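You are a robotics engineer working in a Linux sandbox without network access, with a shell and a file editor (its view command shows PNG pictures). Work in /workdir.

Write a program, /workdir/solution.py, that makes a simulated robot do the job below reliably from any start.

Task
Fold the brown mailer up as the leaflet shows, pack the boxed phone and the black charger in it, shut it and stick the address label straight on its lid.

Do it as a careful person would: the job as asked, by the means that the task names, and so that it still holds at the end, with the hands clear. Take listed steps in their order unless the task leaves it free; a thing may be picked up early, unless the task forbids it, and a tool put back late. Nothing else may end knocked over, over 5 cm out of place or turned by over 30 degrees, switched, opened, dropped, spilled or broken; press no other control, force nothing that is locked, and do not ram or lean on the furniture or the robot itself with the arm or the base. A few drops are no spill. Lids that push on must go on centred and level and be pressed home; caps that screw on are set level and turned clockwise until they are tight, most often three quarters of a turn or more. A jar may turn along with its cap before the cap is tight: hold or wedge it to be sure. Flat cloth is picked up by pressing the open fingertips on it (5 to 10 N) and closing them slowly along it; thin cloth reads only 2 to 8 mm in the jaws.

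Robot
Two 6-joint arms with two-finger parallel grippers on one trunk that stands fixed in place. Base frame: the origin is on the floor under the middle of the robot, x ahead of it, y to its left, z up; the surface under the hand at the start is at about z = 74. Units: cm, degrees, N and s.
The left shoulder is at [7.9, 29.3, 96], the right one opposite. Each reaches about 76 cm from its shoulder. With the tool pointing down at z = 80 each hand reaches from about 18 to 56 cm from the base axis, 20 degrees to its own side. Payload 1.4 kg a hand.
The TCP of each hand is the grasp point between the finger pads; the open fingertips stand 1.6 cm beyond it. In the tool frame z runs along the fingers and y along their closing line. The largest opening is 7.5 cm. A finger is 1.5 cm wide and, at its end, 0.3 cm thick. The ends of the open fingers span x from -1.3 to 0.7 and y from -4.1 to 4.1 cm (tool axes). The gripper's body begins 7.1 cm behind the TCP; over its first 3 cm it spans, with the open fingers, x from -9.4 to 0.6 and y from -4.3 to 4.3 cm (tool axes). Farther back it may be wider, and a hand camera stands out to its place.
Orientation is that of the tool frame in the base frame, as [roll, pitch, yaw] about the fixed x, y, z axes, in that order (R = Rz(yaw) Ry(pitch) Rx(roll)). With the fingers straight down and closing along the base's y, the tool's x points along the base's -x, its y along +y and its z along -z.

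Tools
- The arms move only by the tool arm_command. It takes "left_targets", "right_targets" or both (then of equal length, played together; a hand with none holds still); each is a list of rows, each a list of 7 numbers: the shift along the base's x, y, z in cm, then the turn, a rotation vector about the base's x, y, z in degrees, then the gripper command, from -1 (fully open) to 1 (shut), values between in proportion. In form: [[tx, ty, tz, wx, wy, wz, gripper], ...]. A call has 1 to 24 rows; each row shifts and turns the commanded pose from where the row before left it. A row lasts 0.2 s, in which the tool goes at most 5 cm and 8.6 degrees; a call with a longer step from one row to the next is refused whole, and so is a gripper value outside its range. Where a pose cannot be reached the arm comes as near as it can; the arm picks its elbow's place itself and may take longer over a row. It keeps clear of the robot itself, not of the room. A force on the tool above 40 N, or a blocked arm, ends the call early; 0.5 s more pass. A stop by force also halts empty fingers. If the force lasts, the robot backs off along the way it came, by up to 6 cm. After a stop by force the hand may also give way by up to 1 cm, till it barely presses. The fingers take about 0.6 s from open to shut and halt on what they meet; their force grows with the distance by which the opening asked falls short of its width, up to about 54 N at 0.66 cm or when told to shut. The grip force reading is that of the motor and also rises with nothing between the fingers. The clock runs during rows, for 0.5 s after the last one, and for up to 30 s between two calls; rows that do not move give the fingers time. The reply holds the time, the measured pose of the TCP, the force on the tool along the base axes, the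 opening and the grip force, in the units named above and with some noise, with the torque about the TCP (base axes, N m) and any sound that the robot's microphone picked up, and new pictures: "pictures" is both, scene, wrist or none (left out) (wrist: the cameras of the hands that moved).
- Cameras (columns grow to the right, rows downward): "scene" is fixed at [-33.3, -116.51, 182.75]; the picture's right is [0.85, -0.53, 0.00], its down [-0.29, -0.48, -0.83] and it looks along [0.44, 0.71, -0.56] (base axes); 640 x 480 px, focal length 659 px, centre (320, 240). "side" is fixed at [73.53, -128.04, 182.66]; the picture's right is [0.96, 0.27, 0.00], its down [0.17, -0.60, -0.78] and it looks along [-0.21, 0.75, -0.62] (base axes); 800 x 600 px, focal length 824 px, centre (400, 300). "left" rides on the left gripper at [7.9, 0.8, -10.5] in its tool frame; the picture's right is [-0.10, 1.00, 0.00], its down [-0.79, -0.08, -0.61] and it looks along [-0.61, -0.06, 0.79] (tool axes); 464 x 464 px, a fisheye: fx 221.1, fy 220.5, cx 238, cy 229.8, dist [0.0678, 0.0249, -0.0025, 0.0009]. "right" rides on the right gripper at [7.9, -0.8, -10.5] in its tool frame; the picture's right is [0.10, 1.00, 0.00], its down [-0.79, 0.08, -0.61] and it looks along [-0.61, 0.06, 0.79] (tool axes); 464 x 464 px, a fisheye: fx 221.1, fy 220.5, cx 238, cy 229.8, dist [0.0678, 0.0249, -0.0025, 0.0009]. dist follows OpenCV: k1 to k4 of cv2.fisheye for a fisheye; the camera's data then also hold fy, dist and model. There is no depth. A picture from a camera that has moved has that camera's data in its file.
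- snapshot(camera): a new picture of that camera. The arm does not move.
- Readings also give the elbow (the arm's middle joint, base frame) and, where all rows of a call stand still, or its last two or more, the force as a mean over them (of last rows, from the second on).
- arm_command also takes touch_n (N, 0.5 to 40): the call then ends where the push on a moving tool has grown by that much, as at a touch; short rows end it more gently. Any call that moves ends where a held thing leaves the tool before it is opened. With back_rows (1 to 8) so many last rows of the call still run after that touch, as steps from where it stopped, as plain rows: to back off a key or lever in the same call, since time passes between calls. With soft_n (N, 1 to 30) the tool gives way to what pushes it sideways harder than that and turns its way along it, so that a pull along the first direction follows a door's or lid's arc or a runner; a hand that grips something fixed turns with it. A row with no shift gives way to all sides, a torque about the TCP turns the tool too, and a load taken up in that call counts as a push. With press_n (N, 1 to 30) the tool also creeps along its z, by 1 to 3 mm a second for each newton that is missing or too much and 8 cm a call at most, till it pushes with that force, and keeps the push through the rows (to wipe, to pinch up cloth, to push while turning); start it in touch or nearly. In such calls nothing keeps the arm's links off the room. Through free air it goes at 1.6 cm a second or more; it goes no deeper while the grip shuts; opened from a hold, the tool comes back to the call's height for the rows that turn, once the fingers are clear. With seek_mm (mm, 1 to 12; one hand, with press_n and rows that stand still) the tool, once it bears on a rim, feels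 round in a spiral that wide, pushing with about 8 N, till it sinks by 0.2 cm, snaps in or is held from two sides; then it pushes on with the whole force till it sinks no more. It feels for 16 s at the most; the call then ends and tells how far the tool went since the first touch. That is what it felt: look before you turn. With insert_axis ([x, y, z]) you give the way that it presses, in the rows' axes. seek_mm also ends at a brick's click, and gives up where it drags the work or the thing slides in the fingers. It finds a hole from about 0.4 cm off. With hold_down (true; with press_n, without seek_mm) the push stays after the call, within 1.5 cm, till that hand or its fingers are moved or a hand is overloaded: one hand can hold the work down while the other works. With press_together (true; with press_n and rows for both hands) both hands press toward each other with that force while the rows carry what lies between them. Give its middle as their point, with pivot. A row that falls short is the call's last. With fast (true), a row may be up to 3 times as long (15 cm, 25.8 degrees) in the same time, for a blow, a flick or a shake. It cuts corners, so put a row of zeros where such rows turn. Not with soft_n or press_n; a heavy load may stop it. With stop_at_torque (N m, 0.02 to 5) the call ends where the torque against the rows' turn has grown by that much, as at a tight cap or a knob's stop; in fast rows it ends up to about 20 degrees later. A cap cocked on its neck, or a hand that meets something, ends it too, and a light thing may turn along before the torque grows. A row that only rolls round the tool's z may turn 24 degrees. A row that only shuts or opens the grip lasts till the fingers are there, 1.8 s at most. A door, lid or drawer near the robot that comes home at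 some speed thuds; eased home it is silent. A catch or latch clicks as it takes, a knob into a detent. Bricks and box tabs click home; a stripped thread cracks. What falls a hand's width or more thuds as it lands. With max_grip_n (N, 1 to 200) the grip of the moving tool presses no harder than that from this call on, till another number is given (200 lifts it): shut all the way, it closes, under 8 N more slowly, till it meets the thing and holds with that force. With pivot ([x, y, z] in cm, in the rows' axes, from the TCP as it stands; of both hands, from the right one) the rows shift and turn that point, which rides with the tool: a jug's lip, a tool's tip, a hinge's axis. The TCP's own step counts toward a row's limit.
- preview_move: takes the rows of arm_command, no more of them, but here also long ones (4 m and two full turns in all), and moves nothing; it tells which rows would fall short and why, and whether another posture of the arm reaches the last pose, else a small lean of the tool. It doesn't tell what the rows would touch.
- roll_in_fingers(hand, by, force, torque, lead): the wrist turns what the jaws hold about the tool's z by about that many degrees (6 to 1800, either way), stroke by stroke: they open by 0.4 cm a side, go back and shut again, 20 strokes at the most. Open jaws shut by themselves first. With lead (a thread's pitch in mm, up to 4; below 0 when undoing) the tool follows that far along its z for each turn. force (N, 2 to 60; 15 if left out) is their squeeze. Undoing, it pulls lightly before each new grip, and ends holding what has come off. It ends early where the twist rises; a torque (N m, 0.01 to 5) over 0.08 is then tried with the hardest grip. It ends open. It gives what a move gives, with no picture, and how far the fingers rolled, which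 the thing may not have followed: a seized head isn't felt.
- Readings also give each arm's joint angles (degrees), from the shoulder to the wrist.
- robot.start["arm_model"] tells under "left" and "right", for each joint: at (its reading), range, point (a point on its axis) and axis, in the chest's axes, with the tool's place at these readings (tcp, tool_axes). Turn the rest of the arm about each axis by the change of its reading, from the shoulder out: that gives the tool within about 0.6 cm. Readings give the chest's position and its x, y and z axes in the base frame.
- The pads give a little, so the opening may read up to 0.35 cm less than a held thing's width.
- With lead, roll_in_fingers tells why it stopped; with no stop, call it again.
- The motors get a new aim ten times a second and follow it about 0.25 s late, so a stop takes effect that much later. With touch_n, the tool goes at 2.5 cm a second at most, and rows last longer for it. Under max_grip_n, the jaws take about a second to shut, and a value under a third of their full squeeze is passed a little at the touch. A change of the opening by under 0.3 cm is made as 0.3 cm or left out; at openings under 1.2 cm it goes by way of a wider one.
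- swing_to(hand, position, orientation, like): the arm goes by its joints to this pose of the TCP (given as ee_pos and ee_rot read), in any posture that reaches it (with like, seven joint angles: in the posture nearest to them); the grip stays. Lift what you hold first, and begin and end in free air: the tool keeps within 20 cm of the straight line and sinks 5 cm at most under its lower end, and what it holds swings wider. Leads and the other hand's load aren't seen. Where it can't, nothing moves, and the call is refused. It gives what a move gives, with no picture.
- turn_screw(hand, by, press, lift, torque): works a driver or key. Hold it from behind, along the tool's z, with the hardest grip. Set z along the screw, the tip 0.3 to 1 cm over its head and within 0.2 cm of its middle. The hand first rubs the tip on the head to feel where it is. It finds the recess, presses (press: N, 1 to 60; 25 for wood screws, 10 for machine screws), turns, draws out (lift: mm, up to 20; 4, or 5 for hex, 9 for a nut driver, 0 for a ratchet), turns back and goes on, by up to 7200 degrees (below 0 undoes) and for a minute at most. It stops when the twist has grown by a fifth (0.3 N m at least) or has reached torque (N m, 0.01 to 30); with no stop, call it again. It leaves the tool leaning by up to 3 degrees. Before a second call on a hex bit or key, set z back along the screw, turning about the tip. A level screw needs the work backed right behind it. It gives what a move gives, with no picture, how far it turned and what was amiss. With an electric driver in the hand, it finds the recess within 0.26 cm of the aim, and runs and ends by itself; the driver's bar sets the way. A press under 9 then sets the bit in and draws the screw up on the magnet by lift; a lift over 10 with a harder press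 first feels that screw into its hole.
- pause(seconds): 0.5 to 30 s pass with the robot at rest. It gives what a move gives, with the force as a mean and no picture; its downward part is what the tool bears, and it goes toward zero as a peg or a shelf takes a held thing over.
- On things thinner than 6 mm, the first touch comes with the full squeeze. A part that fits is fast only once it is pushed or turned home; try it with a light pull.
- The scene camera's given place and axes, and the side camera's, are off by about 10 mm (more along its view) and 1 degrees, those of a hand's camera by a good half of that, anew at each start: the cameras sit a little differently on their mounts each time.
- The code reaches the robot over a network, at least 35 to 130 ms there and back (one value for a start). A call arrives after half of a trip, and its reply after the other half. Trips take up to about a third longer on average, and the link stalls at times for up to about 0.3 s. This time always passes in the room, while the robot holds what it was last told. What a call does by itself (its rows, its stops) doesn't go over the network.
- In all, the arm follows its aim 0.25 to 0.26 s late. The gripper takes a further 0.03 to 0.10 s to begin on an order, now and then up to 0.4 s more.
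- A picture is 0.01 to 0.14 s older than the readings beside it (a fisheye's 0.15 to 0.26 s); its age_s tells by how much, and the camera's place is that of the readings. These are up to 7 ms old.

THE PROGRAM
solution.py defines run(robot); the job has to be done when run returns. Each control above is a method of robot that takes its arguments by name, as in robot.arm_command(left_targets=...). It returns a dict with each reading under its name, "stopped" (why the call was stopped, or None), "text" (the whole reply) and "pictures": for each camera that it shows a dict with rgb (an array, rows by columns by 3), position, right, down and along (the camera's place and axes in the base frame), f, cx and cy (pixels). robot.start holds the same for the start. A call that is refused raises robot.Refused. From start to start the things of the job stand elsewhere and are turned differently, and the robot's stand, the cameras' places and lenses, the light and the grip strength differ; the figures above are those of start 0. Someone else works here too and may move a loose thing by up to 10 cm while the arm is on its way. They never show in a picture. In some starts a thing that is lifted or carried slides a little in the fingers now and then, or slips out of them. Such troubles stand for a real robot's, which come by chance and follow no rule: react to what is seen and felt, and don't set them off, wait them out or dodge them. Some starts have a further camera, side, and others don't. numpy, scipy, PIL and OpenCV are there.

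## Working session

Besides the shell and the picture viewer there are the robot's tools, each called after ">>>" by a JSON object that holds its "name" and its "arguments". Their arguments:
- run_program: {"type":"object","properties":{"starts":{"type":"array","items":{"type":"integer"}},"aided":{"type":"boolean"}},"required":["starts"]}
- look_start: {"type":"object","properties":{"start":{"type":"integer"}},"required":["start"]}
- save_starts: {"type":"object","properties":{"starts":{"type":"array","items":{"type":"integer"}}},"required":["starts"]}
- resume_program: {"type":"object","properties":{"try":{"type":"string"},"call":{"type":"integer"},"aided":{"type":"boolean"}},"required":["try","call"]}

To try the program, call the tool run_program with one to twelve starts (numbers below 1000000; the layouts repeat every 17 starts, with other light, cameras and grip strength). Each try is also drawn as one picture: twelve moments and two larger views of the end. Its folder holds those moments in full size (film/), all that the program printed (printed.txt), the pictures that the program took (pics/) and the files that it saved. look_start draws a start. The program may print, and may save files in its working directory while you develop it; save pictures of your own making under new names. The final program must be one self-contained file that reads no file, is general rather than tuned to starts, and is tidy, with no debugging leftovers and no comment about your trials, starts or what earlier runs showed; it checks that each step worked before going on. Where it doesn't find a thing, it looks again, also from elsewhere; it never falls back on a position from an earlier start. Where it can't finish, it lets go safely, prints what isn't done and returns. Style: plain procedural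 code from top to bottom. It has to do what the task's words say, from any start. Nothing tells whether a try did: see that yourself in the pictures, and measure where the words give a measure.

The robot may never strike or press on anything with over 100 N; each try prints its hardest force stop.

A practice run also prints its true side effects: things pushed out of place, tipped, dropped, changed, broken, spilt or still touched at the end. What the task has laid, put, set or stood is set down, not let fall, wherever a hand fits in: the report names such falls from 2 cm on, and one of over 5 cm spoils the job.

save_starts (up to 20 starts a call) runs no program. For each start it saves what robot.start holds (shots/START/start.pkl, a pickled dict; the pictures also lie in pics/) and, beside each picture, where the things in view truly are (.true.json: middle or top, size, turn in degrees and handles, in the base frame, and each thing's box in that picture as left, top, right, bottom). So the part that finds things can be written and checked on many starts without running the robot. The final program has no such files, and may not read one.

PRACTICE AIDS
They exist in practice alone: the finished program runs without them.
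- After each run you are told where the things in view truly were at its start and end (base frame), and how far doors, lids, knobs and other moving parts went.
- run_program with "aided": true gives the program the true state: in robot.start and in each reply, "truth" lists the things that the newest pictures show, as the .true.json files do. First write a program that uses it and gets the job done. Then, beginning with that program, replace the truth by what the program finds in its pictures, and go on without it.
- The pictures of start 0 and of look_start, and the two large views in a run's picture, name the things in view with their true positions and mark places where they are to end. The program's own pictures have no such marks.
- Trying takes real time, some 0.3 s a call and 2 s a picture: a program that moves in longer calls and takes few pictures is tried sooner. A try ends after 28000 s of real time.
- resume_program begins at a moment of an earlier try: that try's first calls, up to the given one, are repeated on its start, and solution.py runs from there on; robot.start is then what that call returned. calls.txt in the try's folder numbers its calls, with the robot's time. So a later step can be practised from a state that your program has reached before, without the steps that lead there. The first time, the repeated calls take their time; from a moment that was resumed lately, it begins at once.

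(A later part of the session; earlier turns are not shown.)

```bash
cd /workdir; cat src/p1_math.py src/p2_arm.py
```

```text
import re
from types import SimpleNamespace

import cv2
import numpy as np

HANDS = ('left', 'right')
SIDE = {'left': 1, 'right': -1}
OTHER = {'left': 'right', 'right': 'left'}
TABLE = 74.0
UP = np.array([0., 0., 1.])

S = SimpleNamespace()


# ---------------------------------------------------------------- rotations

def vec(*values):
    return np.array(values, float)


def unit(v):
    return v / (np.linalg.norm(v, axis=-1, keepdims=True) + 1e-12)


def cos_sin(degrees):
    return np.cos(np.radians(degrees)), np.sin(np.radians(degrees))


def rot(w):
    """The matrix of a rotation vector in degrees."""
    return cv2.Rodrigues(np.radians(np.asarray(w, float)))[0]


def rotvec(R):
    return np.degrees(cv2.Rodrigues(np.ascontiguousarray(R))[0].ravel())


def rot_x(a):
    return rot((a, 0, 0))


def rot_y(a):
    return rot((0, a, 0))


def rot_z(a):
    return rot((0, 0, a))


def heading(R):
    return float(np.degrees(np.arctan2(R[1, 0], R[0, 0])))


def wrapped(angle, period=360):
    return (angle + period / 2) % period - period / 2


def tool_axes(along, camera_side):
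    """The tool's frame from the way its fingers point and the side its camera is on."""
    z = unit(vec(*along))
    x = unit(vec(*camera_side) - z * (z @ camera_side))
    return np.array([x, np.cross(z, x), z]).T


class Trouble(Exception):
    """A step did not go as planned."""
from p1_math import *


# ---------------------------------------------------------------- the arms

JOINTS = [0, 1, 3, 4, 5, 6]
STIFFNESS = vec(72, 70, 80, 12, 10.5, 10.5)  # N m per radian
TIP = 1.6
OPEN = 7.5
STAND = vec(15.1, 86)  # the front and the top of the robot's stand
GRIPPER = np.array([(x, side * y, z, radius) for side in (1, -1) for x, y, z, radius in (
    (0.3, 4.1, -0.4, 1.7), (9.1, 0, -12.5, 1.9), (-7.6, 3.3, -7, 4.1), (-0.5, 5.1, -6, 2.5), (-3.4, 0, -13.4, 3.5),
    (-2.8, 0, -17.9, 4), (-8, 0, -11.8, 2.4))])  # the balls that the robot keeps off itself, in the tool's frame


def set_up(robot):
    start = robot.start
    S.robot, S.reading, S.heard, S.pinching = robot, start, '', None
    S.arm, S.error, S.command, S.astray = {}, {}, {}, dict.fromkeys(HANDS, False)
    for hand in HANDS:
        model, chest = start['arm_model'][hand], vec(*start['chest position'])
        u, _, vt = np.linalg.svd(np.array(model['tool_axes']).T)
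        S.arm[hand] = SimpleNamespace(
            zero=np.array(model['at'])[JOINTS], limits=(np.array(model['range'])[JOINTS] + (1, -1)).T,
            points=np.array(model['point'])[JOINTS] + chest, axes=unit(np.array(model['axis'])[JOINTS]),
            tcp=chest + model['tcp'], R=u @ vt)
        S.error[hand] = np.zeros(15)  # joint offsets, shift of the shoulder, shift and turn of the camera
        S.command[hand] = (*read_pose(hand), read_opening(hand))


def read_pose(hand):
    roll, pitch, yaw = S.reading[hand + '_ee_rot']
    return vec(*S.reading[hand + '_ee_pos']), rot_z(yaw) @ rot_y(pitch) @ rot_x(roll)


def read_joints(hand):
    return np.array(S.reading[hand + '_joint angles'], float)[JOINTS]


def read_opening(hand):
    return float(np.clip(S.reading[hand + '_gripper_width'], 0, OPEN))


def forward(hand, q):
    """TCP, tool frame, joint places and joint axes at these joint angles."""
    arm = S.arm[hand]
    R, t, points, axes = np.eye(3), np.zeros(3), [], []
    for point, axis, angle in zip(arm.points, arm.axes, q - arm.zero):
        points.append(R @ point + t)
        axes.append(R @ axis)
        R = R @ rot(axis * angle)
        t = points[-1] - R @ point
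    return R @ arm.tcp + t, R @ arm.R, np.array(points), np.array(axes)


def inverse(hand, point, R, lever):
    """The joint readings that truly put the end of a lever in the tool's frame on a point. Where the
    joints cannot give the frame R as well, the tool leans. Also returns the misses in cm and degrees."""
    arm, offset, point = S.arm[hand], S.error[hand][:6], point - S.error[hand][6:9]
    q = arm.zero.copy()
    for weight in [15] * 20 + [3] * 20:
        tcp, frame, points, axes = forward(hand, q + offset)
        end, twist = tcp + frame @ lever, rotvec(R @ frame.T)
        miss = np.r_[point - end, weight * np.radians(twist)]
        if np.linalg.norm(miss) < 0.01:
            break
        J = np.r_[np.cross(axes, end - points).T, weight * axes.T]
        J[:, np.where(J.T @ miss > 0, q >= arm.limits[1], q <= arm.limits[0])] = 0
        step = np.degrees(np.linalg.solve(J.T @ J + 0.3 * np.eye(6), J.T @ miss))
        q = np.clip(q + step * 25 / max(25, abs(step).max()), *arm.limits)
    return q, np.linalg.norm(miss[:3]), np.linalg.norm(twist)


def corrected(hand, q, p, R, error):
    """Where the tool truly is when it is read at (p, R)."""
    read, true = forward(hand, q), forward(hand, q + error[:6])
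    return p + true[0] - read[0] + error[6:9], true[1] @ read[1].T @ R


def true_pose(hand):
    return corrected(hand, read_joints(hand), *read_pose(hand), S.error[hand])


def goal(hand, point, R, opening=0., finger=0., force=None, give=15):
    """The command that puts a fingertip (finger = 1 or -1 along the tool's y, 0 for between the two)
    on a point, the tool leaning by up to `give` degrees if it must. The soft joints are wound up
    beyond that pose so that the tip pushes with `force`."""
    q, miss, lean = inverse(hand, point, R, vec(0, finger * opening / 2, TIP))
    if miss > 0.5 or lean > give:
        raise Trouble(f'the {hand} hand cannot reach {np.round(point)}')
    if force is not None:
        _, _, points, axes = forward(hand, q + S.error[hand][:6])
        torque = np.cross(axes, point - points) @ force / 100
        q = np.clip(q + np.degrees(torque / STIFFNESS), *S.arm[hand].limits)
    return *forward(hand, q)[:2], opening


def shifted(command, shift, opening=None):
    return command[0] + shift, command[1], command[2] if opening is None else opening


def turned(command, pivot, turn):
    return pivot + rot(turn) @ (command[0] - pivot), rot(turn) @ command[1], command[2]


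def stand_gap(command):
    """How far the gripper keeps from the robot's own stand."""
    centres = command[0] + GRIPPER[:, :3] @ command[1].T
    beyond = centres[:, ::2] - STAND
    return (np.linalg.norm(np.maximum(beyond, 0), axis=1) + np.minimum(beyond.max(1), 0) - GRIPPER[:, 3]).min()


def off_the_stand(command):
    for _ in range(20):
        if stand_gap(command) < 0.6:
            command = turned(command, command[0] + command[1][:, 2] * TIP, (0, 2, 0))
    return command


def toward(start, end, distance, angle):
    """The command that leaves `start` for `end` by at most so many cm and degrees."""
    shift, twist = end[0] - start[0], rotvec(end[1] @ start[1].T)
    shift = unit(shift) * min(distance, np.linalg.norm(shift))
    twist = unit(twist) * min(angle, np.linalg.norm(twist))
    return start[0] + shift, rot(twist) @ start[1], end[2]


def apart(a, b):
    return vec(np.linalg.norm(b[0] - a[0]), np.linalg.norm(rotvec(b[1] @ a[1].T)))


def rows_along(start, way, speed, turn):
    """Commands at most `speed` cm and `turn` degrees apart that lead through a list of commands."""
    rows = []
    for a, b in zip([start] + way, way):
        count = max(1, int(np.ceil(max(apart(a, b) / (speed, turn)))))
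        rows += [off_the_stand(toward(a, b, *apart(a, b) * k / count)) for k in range(1, count + 1)]
    return rows


def play(ways, options):
    """Sends one call's rows, keeps track of the commanded poses and returns how many rows ran."""
    sent, targets = {hand: [S.command[hand]] for hand in ways}, {}
    for hand, rows in sent.items():
        for wanted in ways[hand]:
            rows.append(toward(rows[-1], wanted, 4.95, 8.55))
        targets[hand + '_targets'] = [
            [*map(float, b[0] - a[0]), *map(float, rotvec(b[1] @ a[1].T)), float(1 - 2 * b[2] / OPEN)]
            for a, b in zip(rows, rows[1:])]
    S.reading = S.robot.arm_command(**targets, **options)
    S.heard += S.reading.get('heard') or ''
    stopped = S.reading['stopped']
    short = {key.split()[0]: text for key, text in S.reading.items() if 'out of reach' in key}
    ended = re.search(r'row (\d+)', stopped or ''.join(short.values()))
    for hand, rows in sent.items():
        ran = min(int(ended[1]), len(rows) - 1) if ended else len(rows) - 1
        lack = re.search(r'short by ([\d.]+) cm and ([\d.]+)', short.get(hand, ''))
        S.command[hand] = toward(rows[ran], rows[ran - 1], float(lack[1]), float(lack[2]))[:2] + rows[ran][2:] if lack else rows[ran]
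        S.astray[hand] |= hand in short
    for hand in HANDS if stopped else ():
        S.command[hand], S.astray[hand] = (*read_pose(hand), S.command[hand][2]), True
    if stopped and 'left the tool' not in stopped:
        raise Trouble(stopped)
    return ran


def move(ways, speed=3., turn=8., rest=0, **options):
    """Leads each hand through its list of commands; `rest` rows at the end stand still."""
    ways = {hand: rows_along(S.command[hand], way, speed, turn) for hand, way in ways.items()}
    count = max(map(len, ways.values())) + rest
    ways = {hand: way + way[-1:] * (count - len(way)) for hand, way in ways.items()}
    done = 0
    while done < count:
        done += play({hand: way[done:done + 24] for hand, way in ways.items()}, options)
    for hand, way in ways.items():
        if S.astray[hand] and not S.reading['stopped'] and apart(S.command[hand], way[-1])[0] > 3:
            raise Trouble(f'the {hand} hand did not get to its place')


def travel(ways, **options):
    """A quick move that ends in free air, where what the hand sags is made up for from then on."""
    move(ways, speed=4.8, turn=8.2, rest=2, **options)
    for hand in ways:
        command, reading = S.command[hand], (*read_pose(hand), S.command[hand][2])
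        lag = apart(command, reading)
        if lag[0] > 3 and not S.astray[hand]:
            raise Trouble(f'the {hand} hand is held up')
        S.command[hand] = toward(command, reading, *lag * (1 if S.astray[hand] else 0.3))
        S.astray[hand] = False


def go(hand, *way, **options):
    move({hand: list(way)}, **options)


def grip(hand, opening, **options):
    go(hand, shifted(S.command[hand], 0, opening), rest=3, **options)
```

```bash
cd /workdir; cat src/p3_see.py src/p3b_find.py
```

```text
from p2_arm import *


# ---------------------------------------------------------------- cameras

def project(view, points):
    """Pixels of points given in the base frame."""
    X = (points - view.position) @ view.axes
    radius = np.hypot(X[..., 0], X[..., 1]) + 1e-9
    angle = np.minimum(np.arctan2(radius, X[..., 2]), 1.4)
    bent = angle * np.polyval(view.lens, angle ** 2)
    return view.centre + view.focal * X[..., :2] * (bent / radius)[..., None]


def rays(view, pixels):
    xy = (np.asarray(pixels, float) - view.centre) / view.focal
    bent = np.linalg.norm(xy, axis=-1, keepdims=True) + 1e-9
    angle = bent
    for _ in range(12):
        angle = bent / np.polyval(view.lens, angle ** 2)
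    return np.concatenate([np.sin(angle) * xy / bent, np.cos(angle)], -1) @ view.axes.T


def sample(image, pixels):
    flat = pixels.reshape(len(pixels), -1, 2).astype(np.float32)
    values = cv2.remap(image, flat[..., 0], flat[..., 1], cv2.INTER_LINEAR)
    return values.reshape(pixels.shape[:-1] + image.shape[2:])


def disc(radius):
    return cv2.getStructuringElement(cv2.MORPH_ELLIPSE, (2 * radius + 1,) * 2)


def ramp(x, low, high):
    return np.clip((x - low) / (high - low), 0, 1)


def table_grid(height, cell):
    """Points over the bench; rows run along x and columns along y."""
    xs, ys = np.arange(0, 100, cell), np.arange(-75, 75, cell)
    return np.stack(np.broadcast_arrays(xs[:, None], ys[None], TABLE + height), -1)


def make_view(picture):
    """A hand camera's picture as brightness, brownness and greenness against the bench's wood, all
    logarithmic. `open` is where the hand itself is not; `clear` leaves out other dark things too."""
    u, _, vt = np.linalg.svd(np.array([picture['right'], picture['down'], picture['along']]).T)
    view = SimpleNamespace(
        position=vec(*picture['position']), axes=u @ vt, centre=vec(picture['cx'], picture['cy']),
        focal=vec(picture['f'], picture['fy']), lens=[*picture['dist'][::-1], 1])
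    log = np.log(cv2.GaussianBlur(picture['rgb'].astype(np.float32), (0, 0), 0.7) + 4)
    tones = np.dstack([log.mean(2), log[..., 0] - log[..., 2], log[..., 1] - log[..., 2]])
    smooth = cv2.GaussianBlur(tones, (0, 0), 1.5)
    view.open = np.zeros(log.shape[:2], np.float32)
    cv2.circle(view.open[4:-4, 4:-4], np.round(view.centre - 4).astype(int), round(1.22 * picture['f']), 1, -1)
    pixels = project(view, table_grid(0, 1.)[20:70, 35:125])
    bench = sample(smooth, pixels)[sample(view.open, pixels) > 0.9]
    bench = bench[bench[:, 0] > np.percentile(bench[:, 0], 90) - 0.7]
    wood = np.median(bench[abs(bench[:, 1] - np.percentile(bench[:, 1], 80)) < 0.08], 0)
    view.tones, smooth = tones - wood, smooth - wood
    dark = ((smooth[..., 0] < -0.55) & (smooth[..., 1] < -0.35)).astype(np.uint8)
    view.clear = view.open * (1 - cv2.dilate(cv2.morphologyEx(dark, cv2.MORPH_OPEN, disc(3)), disc(3)))
    return view


# ---------------------------------------------------------------- the mailer's shape
# Mailer frame: origin on the table under the middle of the base, u toward the lid, v to the left.
# The base and the back wall both hinge on the crease between them, which stays on the table.

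CARD = 0.3
DEPTH, WIDTH, HEIGHT = 5.39, 9.83, 6.48
EAR_V, WING_V, LID_LENGTH = 9.5, 8.68, 10.52
LID_U = DEPTH + HEIGHT


def symmetric(half, flip):
    return half + [(flip[0] * u, flip[1] * v) for u, v in half[::-1]]


def mailer_panels():
    """name: (parent, direction from the crease outward, distance of the crease, outline)."""
    about_u, about_v = (1, -1), (-1, 1)
    ear = [(5.7, EAR_V), (5.7, 14.2), (6.1, 14.6), (10.1, 14.6), (11.55, 12.1), (11.7, EAR_V)]
    wing = [(12.2, WING_V), (12.45, 10.0), (13.35, 11.5), (14.7, 12.9), (16.5, 14.27), (19.75, 14.27),
            (21.7, WING_V)]
    panels = {
        'base': (None, (-1, 0), -DEPTH, symmetric([(-DEPTH, WIDTH), (DEPTH, WIDTH)], about_u)),
        'front': ('base', (-1, 0), DEPTH, symmetric(
            [(-DEPTH, EAR_V), (-LID_U, EAR_V), (-LID_U, 1.1), (-11.1, 0.8), (-10.8, 0.01)], about_u)),
        'back': (None, (1, 0), DEPTH, symmetric([(DEPTH, EAR_V), (LID_U, EAR_V)], about_u)),
        'lid': ('back', (1, 0), LID_U, symmetric([(LID_U, WING_V), (22.39, WING_V)], about_u)),
        'flap': ('lid', (1, 0), 22.39, symmetric([(22.39, 8.3), (27.0, 8.15), (27.9, 7.6), (28.25, 6.7)], about_u)),
    }
    for hand, side in SIDE.items():
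        for name, parent, crease, outline in (
                ('front ear', 'front', EAR_V, [(-u, v) for u, v in ear]),
                ('back ear', 'back', EAR_V, ear),
                ('wing', 'lid', WING_V, wing),
                ('wall', 'base', WIDTH, symmetric([(DEPTH, WIDTH), (DEPTH, 16.33)], about_v)),
                ('rim', hand + ' wall', 16.33, symmetric([(5.0, 16.33), (5.0, 17.0)], about_v)),
                ('liner', hand + ' rim', 17.0, symmetric([(5.0, 17.0), (4.75, 23.42)], about_v))):
            panels[f'{hand} {name}'] = (parent, (0, side), crease, [(u, side * v) for u, v in outline])
    return panels


PANELS = mailer_panels()
NAMES = list(PANELS)


def hangs_on(name, ancestor):
    return name is not None and (name == ancestor or hangs_on(PANELS[name][0], ancestor))


CARRIED = {ancestor: np.array([hangs_on(name, ancestor) for name in NAMES]) for ancestor in NAMES}


def panel_map():
    """Which panel lies where in the flat blank, 20 cells to the cm; -1 where there is none."""
    cells = np.full((1200, 1200), -1, np.int16)
    for index, (_, _, _, outline) in enumerate(PANELS.values()):
        cv2.fillPoly(cells, [np.round((np.array(outline)[:, ::-1] + 30) * 320).astype(np.int32)], index, shift=4)
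    return cells


PANEL_MAP = panel_map()


def panel_at(flat):
    cell = np.clip(np.round((flat[..., :2] + 30) * 20), 0, 1199).astype(int)
    return PANEL_MAP[cell[..., 0], cell[..., 1]]


def mailer_edges():
    """Short pieces of all edges: (panel, middle, half tangent, outward normal, is a crease)."""
    def on_crease(index, point):
        _, out, crease, _ = PANELS[NAMES[index]]
        return index >= 0 and abs(point[:2] @ out - crease) < 0.01

    pieces = []
    for index, (_, _, _, outline) in enumerate(PANELS.values()):
        corners = np.c_[outline, np.zeros(len(outline))]
        for a, b in zip(corners, np.roll(corners, -1, 0)):
            count = int(round(np.linalg.norm(b - a) / 1.3))
            out = unit(np.cross(b - a, UP)) * np.sign(cv2.contourArea(corners[:, :2].astype(np.float32), True))
            for k in range(count):
                middle = a + (b - a) * (k + 0.5) / count
                if on_crease(index, middle) or not on_crease(panel_at(middle + 0.1 * out), middle):
                    pieces.append((index, middle, (b - a) / count / 2, out, on_crease(index, middle)))
    for u in (-3.4, -2.3, 2.3, 3.4):
        for v, out in ((8.9, 1), (9.45, -1), (-8.9, -1), (-9.45, 1)):
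            pieces.append((0, vec(u, v, 0), vec(0.5, 0, 0), vec(0, out, 0), False))
    return [np.array(column) for column in zip(*pieces)]


EDGES = mailer_edges()


def panel_frames(origin, axes, folds):
    """Turn and shift that take each panel from the flat blank to its place."""
    frames = {None: (axes, origin + axes[:, 2] * CARD / 2)}
    for name, (parent, out, crease, _) in PANELS.items():
        R, t = frames[parent]
        out = vec(*out, 0)
        turn = rot(vec(out[1], -out[0], 0) * folds.get(name, 0))
        frames[name] = (R @ turn, t + R @ (out - turn @ out) * crease)
    return np.array([frames[n][0] for n in NAMES]), np.array([frames[n][1] for n in NAMES])


def placed_edges(origin, axes, folds, eye):
    """The pieces of the mailer's edges that show from a point: (panel, middle, half tangent, normal)."""
    R, t = panel_frames(origin, axes, folds)
    panel, middle, half, out, crease = EDGES
    middle, half, out = (np.einsum('nij,nj->ni', R[panel], x) for x in (middle, half, out))
    middle = middle + t[panel]
    sight = unit(eye - middle)
    facing = np.sum(sight * R[panel, :, 2], 1)
    lift = R[panel, :, 2] * (np.sign(facing) * CARD / 2)[:, None]
    folded = np.array([abs(folds.get(name, 0)) > 45 for name in NAMES])[panel]
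    near = ~crease | folded
    far = ~crease & (np.sum(sight * out, 1) > 0.25)
    pick = np.r_[np.flatnonzero(near), np.flatnonzero(far)]
    points = np.r_[(middle + lift * ~crease[:, None])[near], (middle - lift)[far]]
    local, eyes = np.einsum('pnj,pji->pni', points - t[:, None], R), np.einsum('pj,pji->pi', eye - t, R)[:, None]
    share = local[..., 2] / (local[..., 2] - eyes[..., 2] + 1e-9)
    hidden = (panel_at(local + share[..., None] * (eyes - local)) == np.arange(len(NAMES))[:, None])
    hidden &= (share > 0) & (share < 1) & (abs(local[..., 2]) > 0.2)
    shown = ~hidden.any(0)
    return panel[pick][shown], points[shown], half[pick][shown], out[pick][shown]


# ---------------------------------------------------------------- fitting edges

CHANCE = 0.35  # an edge backed less than this counts against a guess


def edge_marks(view, points, halves, reach, patch=None):
    """Where the picture has edges across each piece, up to `reach` pixels off. Given the image of
    a patch, only where that ends, to the left of the pieces."""
    pixels = project(view, points)
    along = project(view, points + halves) - pixels
    normals = unit(along[:, ::-1] * (1, -1))
    steps = np.arange(-reach - 2, reach + 3)
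    grid = (pixels[:, None, None] + normals[:, None, None] * steps[:, None, None]
            + along[:, None, None] * np.linspace(-0.8, 0.8, 5)[:, None])
    profile = sample(view.tones if patch is None else patch, grid).mean(2)
    fall = profile[:, :-2] - profile[:, 2:]
    slope = np.hypot(0.5 * fall[..., 0], 0.9 * fall[..., 1]) if patch is None else np.maximum(0.15 * fall, 0)
    before, here, after = slope[:, :-2], slope[:, 1:-1], slope[:, 2:]
    clear = sample(view.clear if patch is None else view.open, grid[:, 2:-2, 2]) > 0.5
    strength = np.where((here > before) & (here >= after) & clear, here ** 2 / (here ** 2 + 0.03 ** 2), 0)
    offsets = steps[2:-2] + np.clip((after - before) / (4 * here - 2 * before - 2 * after + 1e-9), -0.5, 0.5)
    weight = clear[:, reach] * np.clip(np.linalg.norm(along, axis=1) / 2 - 0.2, 0, 1)
    return normals, offsets, strength * weight[:, None] ** 0.5, weight


def pose_jacobian(view, points, normals, pivot):
    """How far each piece moves across itself, in pixels, per cm of shift and degree of turn."""
    pixels = project(view, points)
    shift = np.stack([np.sum((project(view, points + 0.01 * e) - pixels) * normals, 1) * 100 for e in np.eye(3)], 1)
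    return np.c_[shift, np.radians(np.cross(points - pivot, shift))]


def pull_to_edges(J, offsets, strength, information, gap, widths):
    """The step that best lays the pieces on edges, given a prior that is `gap` away."""
    step = np.zeros(J.shape[1])
    for width in widths:
        weight = strength * np.exp(-0.5 * ((offsets - (J @ step)[:, None]) / width) ** 2)
        total = weight.sum(1)
        aim = (weight * offsets).sum(1) / (total + 1e-9)
        trust = total / (total + 0.2) / (2 * width) ** 2
        firmness = (J.T * trust) @ J + information
        step = np.linalg.solve(firmness, (J.T * trust) @ aim + information @ gap)
    return step, firmness


def support(offsets, strength, width=1.0):
    return (strength * np.exp(-0.5 * (offsets / width) ** 2)).max(1)


def fit_mailer(views, mailer, pose_slack, camera_slack, fold_slack=None, reach=14):
    """Lays the mailer's edges on those in the pictures. The slacks say how far its pose, each
    camera's pose and the named folds may be off. Returns the mailer and the adjusted views."""
    fold_slack = fold_slack or {}
    free = 6 + len(fold_slack)
    information = np.diag(np.r_[pose_slack, list(fold_slack.values()), np.tile(camera_slack, len(views))] ** -2.)
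    views = [SimpleNamespace(**vars(view)) for view in views]
    origin, axes, folds = mailer.origin, mailer.axes, dict(mailer.folds)
    total = np.zeros(len(information))
    for width, last in ((reach / 2.2, reach / 6), (reach / 5, 1.1), (1.3, 0.8), (0.8, 0.8)):
        R, t = panel_frames(origin, axes, folds)
        blocks = []
        for k, view in enumerate(views):
            panel, points, halves, _ = placed_edges(origin, axes, folds, view.position)
            normals, offsets, strength, weight = edge_marks(view, points, halves, int(2.2 * width + 1.5))
            J = np.zeros((len(points), len(total)))
            J[:, :6] = pose_jacobian(view, points, normals, origin)
            J[:, free + 6 * k:free + 6 * k + 6] = -pose_jacobian(view, points, normals, view.position)
            for column, name in enumerate(fold_slack, 6):
                index, (out_u, out_v), crease = NAMES.index(name), *PANELS[name][1:3]
                hinge, axis = t[index] + R[index] @ vec(out_u, out_v, 0) * crease, R[index] @ vec(out_v, -out_u, 0)
                J[:, column] = np.radians(np.sum(np.cross(axis, points - hinge) * J[:, :3], 1)) * CARRIED[name][panel]
            blocks.append((J, offsets, strength, weight))
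        J, offsets, strength, weight = map(np.concatenate, zip(*blocks))
        step, firmness = pull_to_edges(J, offsets, strength, information, -total, np.geomspace(width, last, 6))
        total += step
        origin, axes = origin + step[:3], rot(step[3:6]) @ axes
        for name, change in zip(fold_slack, step[6:]):
            folds[name] = folds.get(name, 0) + change
        for view, change in zip(views, step[free:].reshape(-1, 6)):
            view.position, view.axes = view.position + change[:3], rot(change[3:]) @ view.axes
    backing = support(offsets, strength)
    return SimpleNamespace(
        origin=origin, axes=axes, folds=folds, firmness=firmness, score=weight @ (backing - CHANCE),
        match=weight @ backing / (weight.sum() + 1e-9), seen=weight.sum()), views
from p3_see import *


# ---------------------------------------------------------------- finding things

SIZE = {'phone': vec(13.2, 5.8, 1.7), 'charger': vec(4.75, 3.8, 2.1), 'label': vec(9.2, 9.6, 0)}
FEEDER_TOP = 7.5
LEVEL = vec(1, 1, 1e-3, 1e-3, 1e-3, 1)  # times a slack: what a thing that lies flat is free to do


def lying(x, y, yaw, height=0.):
    return SimpleNamespace(origin=vec(x, y, TABLE + height), axes=rot_z(yaw), folds={})


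def from_above(view, image, height, cell):
    return sample((image * view.open).astype(np.float32), project(view, table_grid(height, cell)))


def patches(view):
    """How much each pixel looks like anything but wood, card or the blue mat; like white; like black."""
    light, brown, green = view.tones.transpose(2, 0, 1)
    mat = ramp(green, -0.42, -0.5) * ramp(brown, -0.9, -1.1)
    foreign = np.maximum(ramp(brown, -0.15, -0.3), ramp(light, -0.7, -0.9)) * (1 - mat)
    white = ramp(light - 1.5 * brown, 0.45, 0.8) * ramp(light, -0.45, -0.3) * (1 - mat)
    return foreign, white, foreign * ramp(light, -0.15, -0.35)


def likely_places(view, images, stencils, height, cell, yaws):
    """The best places (score, x, y, yaw) for stencils laid over images that are seen from above."""
    grid, maps = table_grid(height, cell), [from_above(view, image, height, cell) for image in images]
    cells = np.stack(np.mgrid[-32:33, -32:33], -1) * cell
    places = []
    for yaw in yaws:
        score = sum(cv2.filter2D(layer, -1, stencil.astype(np.float32), borderType=cv2.BORDER_CONSTANT)
                    for layer, stencil in zip(maps, stencils(cells @ rot_z(yaw)[:2, :2])))
        best = np.unravel_index(score.argmax(), score.shape)
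        places.append((score[best], *grid[best][:2], yaw))
    return sorted(places, reverse=True)


def blank_guesses(view):
    """Places where the table shows a patch of the blank's shape that is less brown than the wood."""
    def stencils(cells):
        inside = (panel_at(cells) >= 0).astype(np.float32)
        return inside - cv2.GaussianBlur(inside, (0, 0), 2.5), -0.02 * inside

    brown = view.tones[..., 1]
    images = np.clip(-0.1 - brown, -0.1, 0.1) * (brown > -0.33) * view.clear, (brown < -0.33) * view.clear
    return [lying(*place[1:]) for place in likely_places(view, images, stencils, CARD, 1., range(-180, 180, 6))[:5]]


def box_corners(size):
    return np.array([(x, y, z) for x in (-0.5, 0.5) for y in (-0.5, 0.5) for z in (0, 1)]) * size


def fit_outline(view, patch, corners, thing, slack, widths=(6, 3, 2, 1.5)):
    """Lays the outline of a convex thing on that of a patch, which may be a little too fat or thin."""
    origin, axes, total = thing.origin, thing.axes, np.zeros(7)
    for width in widths:
        points = origin + corners @ axes.T
        hull = points[cv2.convexHull(project(view, points).astype(np.float32), returnPoints=False).ravel()]
        edges = np.roll(hull, -1, 0) - hull
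        points = (hull[:, None] + edges[:, None] * np.linspace(0.15, 0.85, 6)[:, None]).reshape(-1, 3)
        normals, offsets, strength, weight = edge_marks(
            view, points, np.repeat(edges / 14, 6, 0), int(2.2 * width + 2.5), patch)
        J, offsets = np.c_[pose_jacobian(view, points, normals, origin), np.ones(len(points))], offsets - total[6]
        step, _ = pull_to_edges(J, offsets, strength, np.diag(np.r_[slack, 1] ** -2.), -total, [width] * 5)
        origin, axes, total = origin + step[:3], rot(step[3:6]) @ axes, total + step
    return SimpleNamespace(origin=origin, axes=axes, seen=weight.mean(),
                           match=weight @ support(offsets, strength, 1.5) / (weight.sum() + 1e-9))


def find(name, view):
    """The phone, the charger or the label on its feeder, with a score that is near 1 for a good sight.
    The label's x axis points away from the robot, to the end that sticks on the feeder."""
    size, (foreign, white, black) = SIZE[name], patches(view)

    def stencils(cells):
        outside = (abs(cells) - size[:2] / 2).max(-1) - size[2] / 2
        inside, around = outside < -size[2] / 2, (outside > 0.7) & (outside < 2.7)
        return inside / inside.sum(), around / around.sum()

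    images = {'phone': (white, -foreign), 'charger': (black, -1.5 * ramp(view.tones[..., 1], -0.15, -0.3)),
              'label': (white, np.minimum(black, 0.7) - 2 * white - 0.3)}[name]
    foot = FEEDER_TOP if name == 'label' else 0
    (score, x, y, yaw), = likely_places(view, images, stencils, foot + size[2] * 0.7, 0.5, range(-90, 90, 6))[:1]
    thing = lying(x, y, wrapped(yaw, 90 if name == 'label' else 180), foot)
    thing = fit_outline(view, white if name == 'label' else foreign, box_corners(size), thing,
                        LEVEL * vec(2, 2, 1, 1, 1, 15))
    thing.score = min(score / 0.7, 1) * thing.match * min(thing.seen / 0.6, 1)
    return thing
```

```bash
cd /workdir; cat src/p4_calib.py src/p5_survey.py src/p6_handle.py
```

```text
from p3b_find import *


# ---------------------------------------------------------------- calibration
# The readings miss the true pose by degrees. The fingers, seen by their own camera, give the camera's
# mount; the flat blank, seen from several postures, gives the offsets of the joints.

ERROR_SLACK = vec(1, 1.3, 1.3, 3.5, 1.4, 3, 0.45, 0.2, 0.2, 0.6, 0.6, 0.6, 0.5, 0.5, 0.5)
VIEW_SLACK = vec(0.15, 0.15, 0.15, 0.3, 0.3, 0.3)
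FINGER_Z = vec(0.6, 0, -0.6, -1.2, -2.1, -2.8, -3.5, -4.2, -4.9)
FINGER_THICK = vec(0.23, 0.33, 0.44, 0.55, 0.83, 1.12, 1.41, 1.71, 1.99)


def camera_pose(view, error):
    p, R = corrected(view.hand, view.joints, *view.tool, error)
    return p + R @ (view.mount[0] + error[9:12]), R @ rot(error[12:]) @ view.mount[1]


def photograph(hand):
    view = make_view(S.robot.snapshot(camera=hand)['pictures'][hand])
    p, R = view.tool = read_pose(hand)
    view.hand, view.joints, view.opening = hand, read_joints(hand), read_opening(hand)
    view.mount = R.T @ (view.position - p), R.T @ view.axes
    view.position, view.axes = camera_pose(view, S.error[hand])
    y, z = np.mgrid[-7:7:0.08, -17:1.8:0.08]
    finger = (abs(y) - view.opening / 2 > -0.25 + 0.1 * np.minimum(z, 0)) & (abs(y) - view.opening / 2 < 0.75 - 0.35 * z)
    own = np.where(z > -5.2, finger, abs(y) < max(4.8, 2.7 + view.opening / 2))
    p, R = true_pose(hand)
    pixels = project(view, p + np.c_[np.full(own.sum(), 0.78), y[own], z[own]] @ R.T)
    covered = np.zeros_like(view.open)
    covered[tuple(np.clip(pixels[:, ::-1].round().astype(int), 0, np.array(covered.shape) - 1).T)] = 1
    view.open *= 1 - cv2.dilate(covered, disc(2))
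    view.clear *= view.open
    return view


def finger_marks(view, mount, reach):
    """Edges near the fingers' outline, in a picture whose camera is `mount` off its given place."""
    view = SimpleNamespace(**{**vars(view), 'clear': np.ones_like(view.clear),
                              'position': view.mount[0] + mount[:3], 'axes': rot(mount[3:]) @ view.mount[1]})
    pieces = []
    for sign in (1, -1):
        for z, thick, slope in zip(FINGER_Z, FINGER_THICK, np.gradient(FINGER_THICK, FINGER_Z)):
            pieces.append(((0.78, sign * (view.opening / 2 + thick), z), (0, sign * slope / 4, 0.25), (0, sign, 0)))
        pieces.append(((0.78, sign * (view.opening / 2 + 0.07), 1.1), (0, 0.15, 0), (0, 0, 1)))
    points, halves, outward = (np.array(column, float) for column in zip(*pieces))
    normals, offsets, strength, _ = edge_marks(view, points, halves, reach)
    pixels = project(view, points)
    light = sample(view.tones, pixels[:, None] + normals[:, None] * np.arange(-reach - 2, reach + 3)[:, None])[..., 0]
    outward = np.sign(np.sum((project(view, points + 0.1 * outward) - pixels) * normals, 1))
    brightening = (light[:, 4:] - light[:, :-4]) * outward[:, None]
    return -pose_jacobian(view, points, normals, view.position), offsets, strength * np.clip(2 * brightening - 0.3, 0, 1)


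def fit_mount(views):
    """The camera's true place on the hand, from pictures of the open and the shut fingers."""
    mount, information = np.zeros(6), np.diag(ERROR_SLACK[9:] ** -2.)
    for reach, width, last in ((32, 14, 4), (12, 5, 2), (6, 2, 0.8), (3, 0.8, 0.5)):
        J, offsets, strength = map(np.concatenate, zip(*[finger_marks(view, mount, reach) for view in views]))
        step, firmness = pull_to_edges(J, offsets, strength, information, -mount, np.geomspace(width, last, 8))
        mount += step
    spread = np.linalg.inv(firmness) + np.diag(vec(0.05, 0.05, 0.05, 0.2, 0.2, 0.2) ** 2)
    if support(offsets, strength).mean() < 0.5:
        mount, spread = np.zeros(6), np.diag(ERROR_SLACK[9:] ** 2)
    return mount, np.linalg.inv(np.linalg.cholesky(spread))


def sight_blank(view):
    """Records where the camera stood as seen from the flat blank, and updates the calibration."""
    def best(guesses):
        still, loose = np.full(6, 1e-3), vec(2, 2, 2, 5, 5, 5)
        fit, cameras = max((fit_mailer([view], guess, still, loose, reach=22) for guess in guesses),
                           key=lambda result: result[0].score)
        return fit_mailer(cameras, fit, still, loose, reach=6)

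    fit, (camera,) = best([S.mailer])
    if fit.match < 0.6:
        fit, (camera,) = best([S.mailer] + blank_guesses(view))
    if fit.match < 0.52 or fit.seen < 60:
        return
    turn = view.axes @ camera.axes.T
    place = vec(*(view.position + turn @ (fit.origin - camera.position))[:2], heading(turn @ fit.axes))
    if not S.places or np.linalg.norm((place - S.places[-1]) * (1, 1, 0.5)) > 2 + 6 / len(S.sightings):
        S.places.append(place)
    own = np.kron(np.eye(2), camera.axes)
    spread = own.T @ np.linalg.inv(fit.firmness)[6:, 6:] @ own + np.diag(VIEW_SLACK ** 2) / 2
    S.sightings.append(SimpleNamespace(
        hand=view.hand, joints=view.joints, tool=view.tool, mount=view.mount, place=len(S.places) - 1,
        position=fit.axes.T @ (camera.position - fit.origin), axes=fit.axes.T @ camera.axes,
        weight=np.linalg.inv(np.linalg.cholesky(spread))))
    solve_calibration()


def solve_calibration():
    """Fits the arms' errors and the blank's places to all sightings so far."""
    def misfit(sighting, values):
        position, axes = camera_pose(sighting, values[:15])
        blank = lying(*values[15:])
        seen = blank.axes @ sighting.axes
        return sighting.weight @ np.r_[(position - blank.origin - blank.axes @ sighting.position) @ seen,
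                                       rotvec(seen.T @ axes)]

    x = np.concatenate([S.error[hand] for hand in HANDS] + S.places)
    prior, aim = np.eye(len(x)) * 1e-3, x.copy()
    for k, hand in enumerate(HANDS):
        mount, weight = S.mount[hand]
        own = slice(15 * k, 15 * k + 15)
        prior[own, own] = np.diag(np.r_[ERROR_SLACK[:9] ** -2., np.zeros(6)])
        prior[own, own][9:, 9:] = weight.T @ weight
        aim[own] = np.r_[np.zeros(9), mount]
    for round_ in range(5):
        firmness, pull = prior.copy(), prior @ (aim - x)
        for sighting in S.sightings:
            index = np.r_[15 * HANDS.index(sighting.hand) + np.arange(15), 30 + 3 * sighting.place + np.arange(3)]
            miss = misfit(sighting, x[index])
            J = np.stack([misfit(sighting, x[index] + 0.01 * e) - miss for e in np.eye(18)], 1) * 100
            trust = 1 / (1 + miss @ miss / 25) if round_ > 1 else 1
            firmness[np.ix_(index, index)] += trust * J.T @ J
            pull[index] -= trust * J.T @ miss
        x = x + np.linalg.solve(firmness, pull)
    S.error = {'left': x[:15], 'right': x[15:30]}
    S.places = list(x[30:].reshape(-1, 3))
    S.mailer = lying(*S.places[-1])
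from p4_calib import *


# ---------------------------------------------------------------- poses
# Poses are written for the left hand in the mailer's frame and mirrored for the right hand.

FRONT, BACK, OUT, IN = (-1, 0, 0), (1, 0, 0), (0, 1, 0), (0, -1, 0)
ROOM = lying(0, 0, 0)


def lean(forward=0., inward=0.):
    """The way the fingers point when they lean from straight down."""
    return vec(np.tan(np.radians(forward)), -np.tan(np.radians(inward)), -1)


def mirrored(hand, frame=None):
    frame = frame or S.mailer
    return vec(*frame.origin[:2], TABLE), rot_z(heading(frame.axes)) * (1, SIDE[hand], 1)


def aim(hand, point, along, camera=FRONT, opening=0., finger=None, force=None, frame=None):
    """The command that puts a fingertip, the one toward `finger` if given, on a point."""
    origin, axes = mirrored(hand, frame)
    R = tool_axes(axes @ along, axes @ camera)
    sign = 0 if finger is None else np.sign(R[:, 1] @ axes @ finger)
    return goal(hand, origin + axes @ point, R, opening, sign, None if force is None else axes @ force)


def fingertip(hand, finger=None):
    origin, axes = mirrored(hand)
    p, R = true_pose(hand)
    sign = 0 if finger is None else np.sign(R[:, 1] @ axes @ finger)
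    return (p + R @ vec(0, sign * read_opening(hand) / 2, TIP) - origin) @ axes


def above(command, height):
    return shifted(command, UP * height)


def rise(*hands, height=14.):
    """Eases off whatever the hands push on and takes the fingertips straight up to a height."""
    here = {hand: (*read_pose(hand), S.command[hand][2]) for hand in hands}
    move({hand: [pose, above(pose, max(height - fingertip(hand)[2], 0))] for hand, pose in here.items()})


def press(spots, newtons):
    """Each hand comes down with shut jaws on its spot (point, way of the fingers) and stays pressing."""
    ways = {hand: [aim(hand, *spot, force=-UP * push) for push in (0, min(4, newtons), newtons)]
            for hand, spot in spots.items()}
    travel({hand: [above(way[0], 12), above(way[0], 3)] for hand, way in ways.items()})
    move(ways, speed=0.8, rest=1)


# ---------------------------------------------------------------- the survey

OUTLOOKS = (((34, 17, 23), lean(8, 6)), ((42, 31, 24), lean(22, 0)), ((36, 31, 20), lean(12, 0)))
POSTURES = (((44, 12, 14), lean(15, 10), FRONT), ((46, 10, 12), lean(35, 0), FRONT),
            ((30, 10, 12), lean(-10, 15), FRONT), ((35, 14, 12), lean(0, 0), (-0.5, -0.8, 0)),
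            ((33, 15, 14), lean(0, 20), (-0.6, 0.8, 0)), ((38, 6, 11), lean(20, 28), OUT),
            ((36, 14, 13), lean(10, 50), OUT), ((28, 6, 10), lean(15, 28), OUT))


def survey():
    """Calibrates both arms and maps the bench."""
    S.mailer, S.sightings, S.places = lying(36, 0, 0), [], []
    pictures = {hand: [] for hand in HANDS}
    for opening in (OPEN, 0):
        travel({hand: [aim(hand, *OUTLOOKS[0], opening=opening, frame=ROOM)] * 3 for hand in HANDS})
        for hand in HANDS:
            pictures[hand].append(photograph(hand))
    S.mount = {hand: fit_mount(pictures[hand]) for hand in HANDS}
    views = []
    for hand in HANDS:
        S.error[hand][9:] = S.mount[hand][0]
    for outlook in OUTLOOKS:
        travel({hand: [aim(hand, *outlook, frame=ROOM)] for hand in HANDS})
        for hand in HANDS:
            views.append(photograph(hand))
            sight_blank(views[-1])
    for hand in HANDS:
        for posture in POSTURES:
            travel({hand: [aim(hand, *posture, frame=ROOM)]})
            sight_blank(photograph(hand))
        travel({hand: [aim(hand, *OUTLOOKS[-1], frame=ROOM)]})
    if min(sum(sighting.hand == hand for sighting in S.sightings) for hand in HANDS) < 3:
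        raise Trouble('the flat mailer was not found')
    for view in views:
        view.position, view.axes = camera_pose(view, S.error[view.hand])
    S.things = {name: max((find(name, view) for view in views), key=lambda thing: thing.score) for name in SIZE}
    S.wood = np.max([from_above(view, abs(view.tones[..., 1]) < 0.25, 0, 1.) for view in views], 0) > 0.5
    S.mat = np.max([from_above(view, view.tones[..., 2] < -0.45, 0, 1.) for view in views], 0) > 0.5
from p5_survey import *


# ---------------------------------------------------------------- looking at the mailer

LOOKOUT = ((-3, 17, 19), lean(8, 6))
POSE_SLACK = vec(1.5, 1.5, 0.1, 0.3, 0.3, 5)


def moved(mailer, shift=(0, 0), turn=0., **folds):
    new = lying(*mailer.origin[:2] + shift, heading(mailer.axes) + turn)
    new.folds = {**mailer.folds, **folds}
    return new


def fold_score(views, mailer):
    score = 0
    for view in views:
        panel, points, halves, _ = placed_edges(mailer.origin, mailer.axes, mailer.folds, view.position)
        _, offsets, strength, weight = edge_marks(view, points, halves, 4)
        score += weight @ (support(offsets, strength, 1.5) - CHANCE)
    return score


def locate(views, guesses, unsure):
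    """The mailer's pose and folds in these views; the folds named in `unsure` are sought over a range."""
    def fit(guess, reach):
        bent = {name: 6 for name in NAMES if name in unsure or abs(guess.folds.get(name, 0)) > 3}
        return fit_mailer(views, guess, POSE_SLACK, VIEW_SLACK, bent, reach)

    def refold(best, cameras):
        for name, (low, high) in unsure.items():
            tries = [SimpleNamespace(**{**vars(best), 'folds': {**best.folds, name: angle}})
                     for angle in np.arange(low, high + 1, 4.)]
            best = max(tries + [best], key=lambda guess: fold_score(cameras, guess))
        return fit(best, 8)

    found = []
    for span, turns in ((1.5, (0,)), (4.5, (-8, 0, 8)), (10.5, (-12, 0, 12))):
        offsets = np.arange(-span, span + 1, 3)
        for guess in guesses:
            starts = [guess] + [moved(guess, (x, y), turn) for x in offsets for y in offsets for turn in turns]
            found.append(refold(*max((fit(start, 16) for start in starts), key=lambda result: result[0].score))[0])
        best = max(found, key=lambda result: result.score)
        if best.match > 0.55:
            break
    return best


def look(outcomes=(), unsure=None, hands=HANDS):
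    """Takes the free hands to their lookouts and finds the mailer anew. Each of the outcomes gives folds
    that may have changed. With its back wall creased, the blank rests on that or on its base."""
    guesses = [moved(S.mailer, **folds) for folds in (*outcomes, {})]
    for guess in list(guesses):
        base, back = guess.folds.get('base', 0), guess.folds.get('back', 0)
        if 8 < base + back < 40:
            guesses.append(moved(guess, base=back, back=base))
    rise(*hands)
    for shift in (0, (-3, 3, 3), (3, 2, 2)):
        travel({hand: [aim(hand, vec(*LOOKOUT[0]) + shift, LOOKOUT[1])] for hand in hands})
        found = locate([photograph(hand) for hand in hands], guesses, unsure or {})
        if found.match > 0.45:
            S.mailer = found
            return found.folds
    raise Trouble('the mailer was not found')


# ---------------------------------------------------------------- the phone and the charger

def spot(name, hand):
    """Looks for a loose thing from above its last place, and from either side of that if need be."""
    x, y, _ = S.things[name].origin
    x = np.clip(x - 4, 30, 48)
    for aside in (0, 12, -12):
        point = (x, np.clip(SIDE[hand] * y + aside, 8, 40), 20)
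        travel({hand: [aim(hand, point, lean(max(10, x - 26), 0), frame=ROOM)]})
        thing = find(name, photograph(hand))
        if thing.score > 0.45:
            S.things[name] = thing
            return thing
    raise Trouble(f'the {name} was not found')


def grasp_pose(thing, grasp, opening, give=10):
    """The right hand's fingertips on the table on both sides of a thing."""
    turn, tilt, along = grasp
    axes = rot_z(heading(thing.axes) + turn)
    point = vec(*thing.origin[:2], TABLE + 0.25 + 0.7 * cos_sin(tilt)[1]) + axes[:, 0] * along
    return goal('right', point, axes @ tool_axes(lean(tilt, 0), FRONT), opening, give=give)


def find_grasp(name, tilts, alongs=(0,)):
    """(turn, tilt, shift along the thing) of the most upright grasp that the right arm can take."""
    thing = S.things[name]
    for along in alongs:
        for tilt in tilts:
            for turn in sorted((0, 180), key=lambda turn: abs(wrapped(heading(thing.axes) + turn - 20))):
                try:
                    pose = grasp_pose(thing, (turn, tilt, along), OPEN, give=1)
                    grasp_pose(thing, (turn, tilt - 4, along), OPEN, give=1)
                except Trouble:
                    continue
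                if stand_gap(pose) > 1:
                    return turn, tilt, along
    return None


def holding(name):
    return abs(read_opening('right') - SIZE[name][1]) < 0.7


def pick(name, tilts, alongs=(0,)):
    """Grips the phone or the charger across its width and lifts it a little; returns the grasp."""
    thing = spot(name, 'right')
    for _ in range(4):
        grasp = find_grasp(name, tilts, alongs)
        if grasp is None:
            raise Trouble(f'the {name} lies out of reach')
        pose = grasp_pose(thing, grasp, OPEN)
        travel({'right': [shifted(pose, -pose[1][:, 2] * 4 + UP * 7)]})
        seen = find(name, photograph('right'))
        S.things[name] = seen if seen.score > 0.4 else spot(name, 'right')
        change = np.linalg.norm(S.things[name].origin - thing.origin)
        twist = wrapped(heading(S.things[name].axes) - heading(thing.axes), 180)
        thing = S.things[name] = lying(*S.things[name].origin[:2], heading(thing.axes) + twist)
        if change < 1.5 and abs(twist) < 8 and seen.score > 0.4:
            break
    pose = grasp_pose(thing, grasp, OPEN)
    travel({'right': [above(pose, 4)]})
    go('right', pose, speed=1.5, rest=1)
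    grip('right', 0, max_grip_n=200)
    go('right', shifted(pose, UP * 3, 0), speed=1.5)
    if not holding(name):
        raise Trouble(f'the {name} is not in the fingers')
    return grasp


def area(thing, size, margin):
    local = (table_grid(0, 1.) - thing.origin) @ thing.axes
    return (abs(local[..., :2]) < size[:2] / 2 + margin).all(-1)


def best_cell(blocked, stencil, cost):
    """The (x, y) at which a stencil covers the least that is blocked, for the least cost."""
    covered = cv2.filter2D(blocked.astype(np.float32), -1, stencil.astype(np.float32))
    grid = table_grid(0, 1.)
    return grid[np.unravel_index((covered + cost(grid[..., 0], grid[..., 1])).argmin(), covered.shape)][:2]


def set_aside(name):
    """Lays the phone or the charger where it is easy to take and clear of the work."""
    other, = {'phone', 'charger'} - {name}
    blocked = (S.zone | area(S.things[other], SIZE[other], 2.5) | ~(S.free | S.mat)) + 0.03 * S.mat
    stencil = (abs(np.stack(np.mgrid[-9:10, -9:10], -1)) <= SIZE[name][:2] / 2 + 1.5).all(-1)
    _, tilt, along = pick(name, (12, 6, 18, 0, 24, -6, 30, -12, 36, 42, 48), (0, -SIZE[name][0] / 5))
    x, y = best_cell(blocked, stencil, lambda x, y: 0.01 * np.hypot(x - 44, y + 30) + np.max(
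        [x - 48 - 0.4 * min(tilt, 12), 34 - x, abs(y + 32) - 14, 0 * x], 0) ** 2)
    pose = grasp_pose(lying(x, y, 0), (0, tilt, along), 0)
    go('right', above(S.command['right'], 1), above(pose, 4), rest=1)
    if not holding(name):
        raise Trouble(f'the {name} slipped from the fingers')
    go('right', pose, speed=1., rest=2)
    grip('right', OPEN)
    S.things[name] = lying(x, y, 0)
    rise('right')


# ---------------------------------------------------------------- making room

def blank_area(mailer, margin):
    inside = panel_at((table_grid(0, 1.) - mailer.origin) @ mailer.axes) >= 0
    return cv2.dilate(inside.astype(np.uint8), disc(margin)) > 0


def drag_way(start, end):
    """Poses that lead the blank to its place, keeping away from what stands left of and behind it."""
    poses = np.array([[*start.origin[:2], heading(start.axes)], [*end.origin[:2], heading(end.axes)]])
    corner = vec(*poses[:, :2].min(0), poses[1, 2])
    return [lying(*pose) for pose in np.r_[np.linspace(poses[0], corner, 5), np.linspace(corner, poses[1], 3)[1:]]]


def plan_room():
    """Chooses where to fold: near the best reach of both arms, with the blank and the fingers clear."""
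    S.free = cv2.morphologyEx(S.wood.astype(np.uint8), cv2.MORPH_OPEN, disc(2)) > 0
    for name in ('phone', 'charger'):
        S.free |= area(S.things[name], SIZE[name], 3.5) & ~S.mat
    cells = np.stack(np.mgrid[-32:33, -32:33], -1)
    u, v = cells[..., 0], cells[..., 1]
    stencil = ((panel_at(cells) >= 0) & (u > -9)) | ((abs(u - 1) < 7) & (v > 0) & (v < 29)) | ((u == 29) & (abs(v) < 8)) | (
        (v == -24) & (abs(u) < 5))
    S.place = lying(*best_cell(~S.free, stencil, lambda x, y: 0.05 * (x - 37) ** 2 + 0.02 * y ** 2 + 9 * np.maximum(
        np.maximum(abs(x - 37) - 5, abs(y + 4) - 7), 0)), 0)
    S.zone = blank_area(S.place, 3) | area(S.place, vec(12, 56), 0)
    for pose in drag_way(S.mailer, S.place):
        S.zone |= blank_area(pose, 2)


def in_the_way(name):
    return (area(S.things[name], SIZE[name], 0.5) & S.zone).any() or not find_grasp(name, PACKING_TILTS)


PACKING_TILTS = (10, 16, 22)


def drag_blank():
    """Both hands press on the blank and slide it to its place, pulling harder as they lag."""
    middle, along = (S.mailer.origin[0] + S.place.origin[0]) / 2, lean(12, 0)
    point = min(vec((0, 13, CARD), (8, 12, CARD), (17.5, 11.3, CARD)), key=lambda point: abs(middle + point[0] - 39))
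    press(dict.fromkeys(HANDS, (point, along)), 6)
    pull = {hand: -6 * UP for hand in HANDS}
    for pose in drag_way(S.mailer, S.place)[1:] + [S.place] * 6:
        S.mailer = moved(pose)
        move({hand: [aim(hand, point, along, force=pull[hand])] for hand in HANDS}, speed=1.5)
        lag = {hand: (point - fingertip(hand)) * (1, 1, 0) for hand in HANDS}
        if pose is S.place and max(map(np.linalg.norm, lag.values())) < 0.3:
            break
        pull = {hand: np.clip(pull[hand] + 2 * lag[hand], -7, 7) for hand in HANDS}
```

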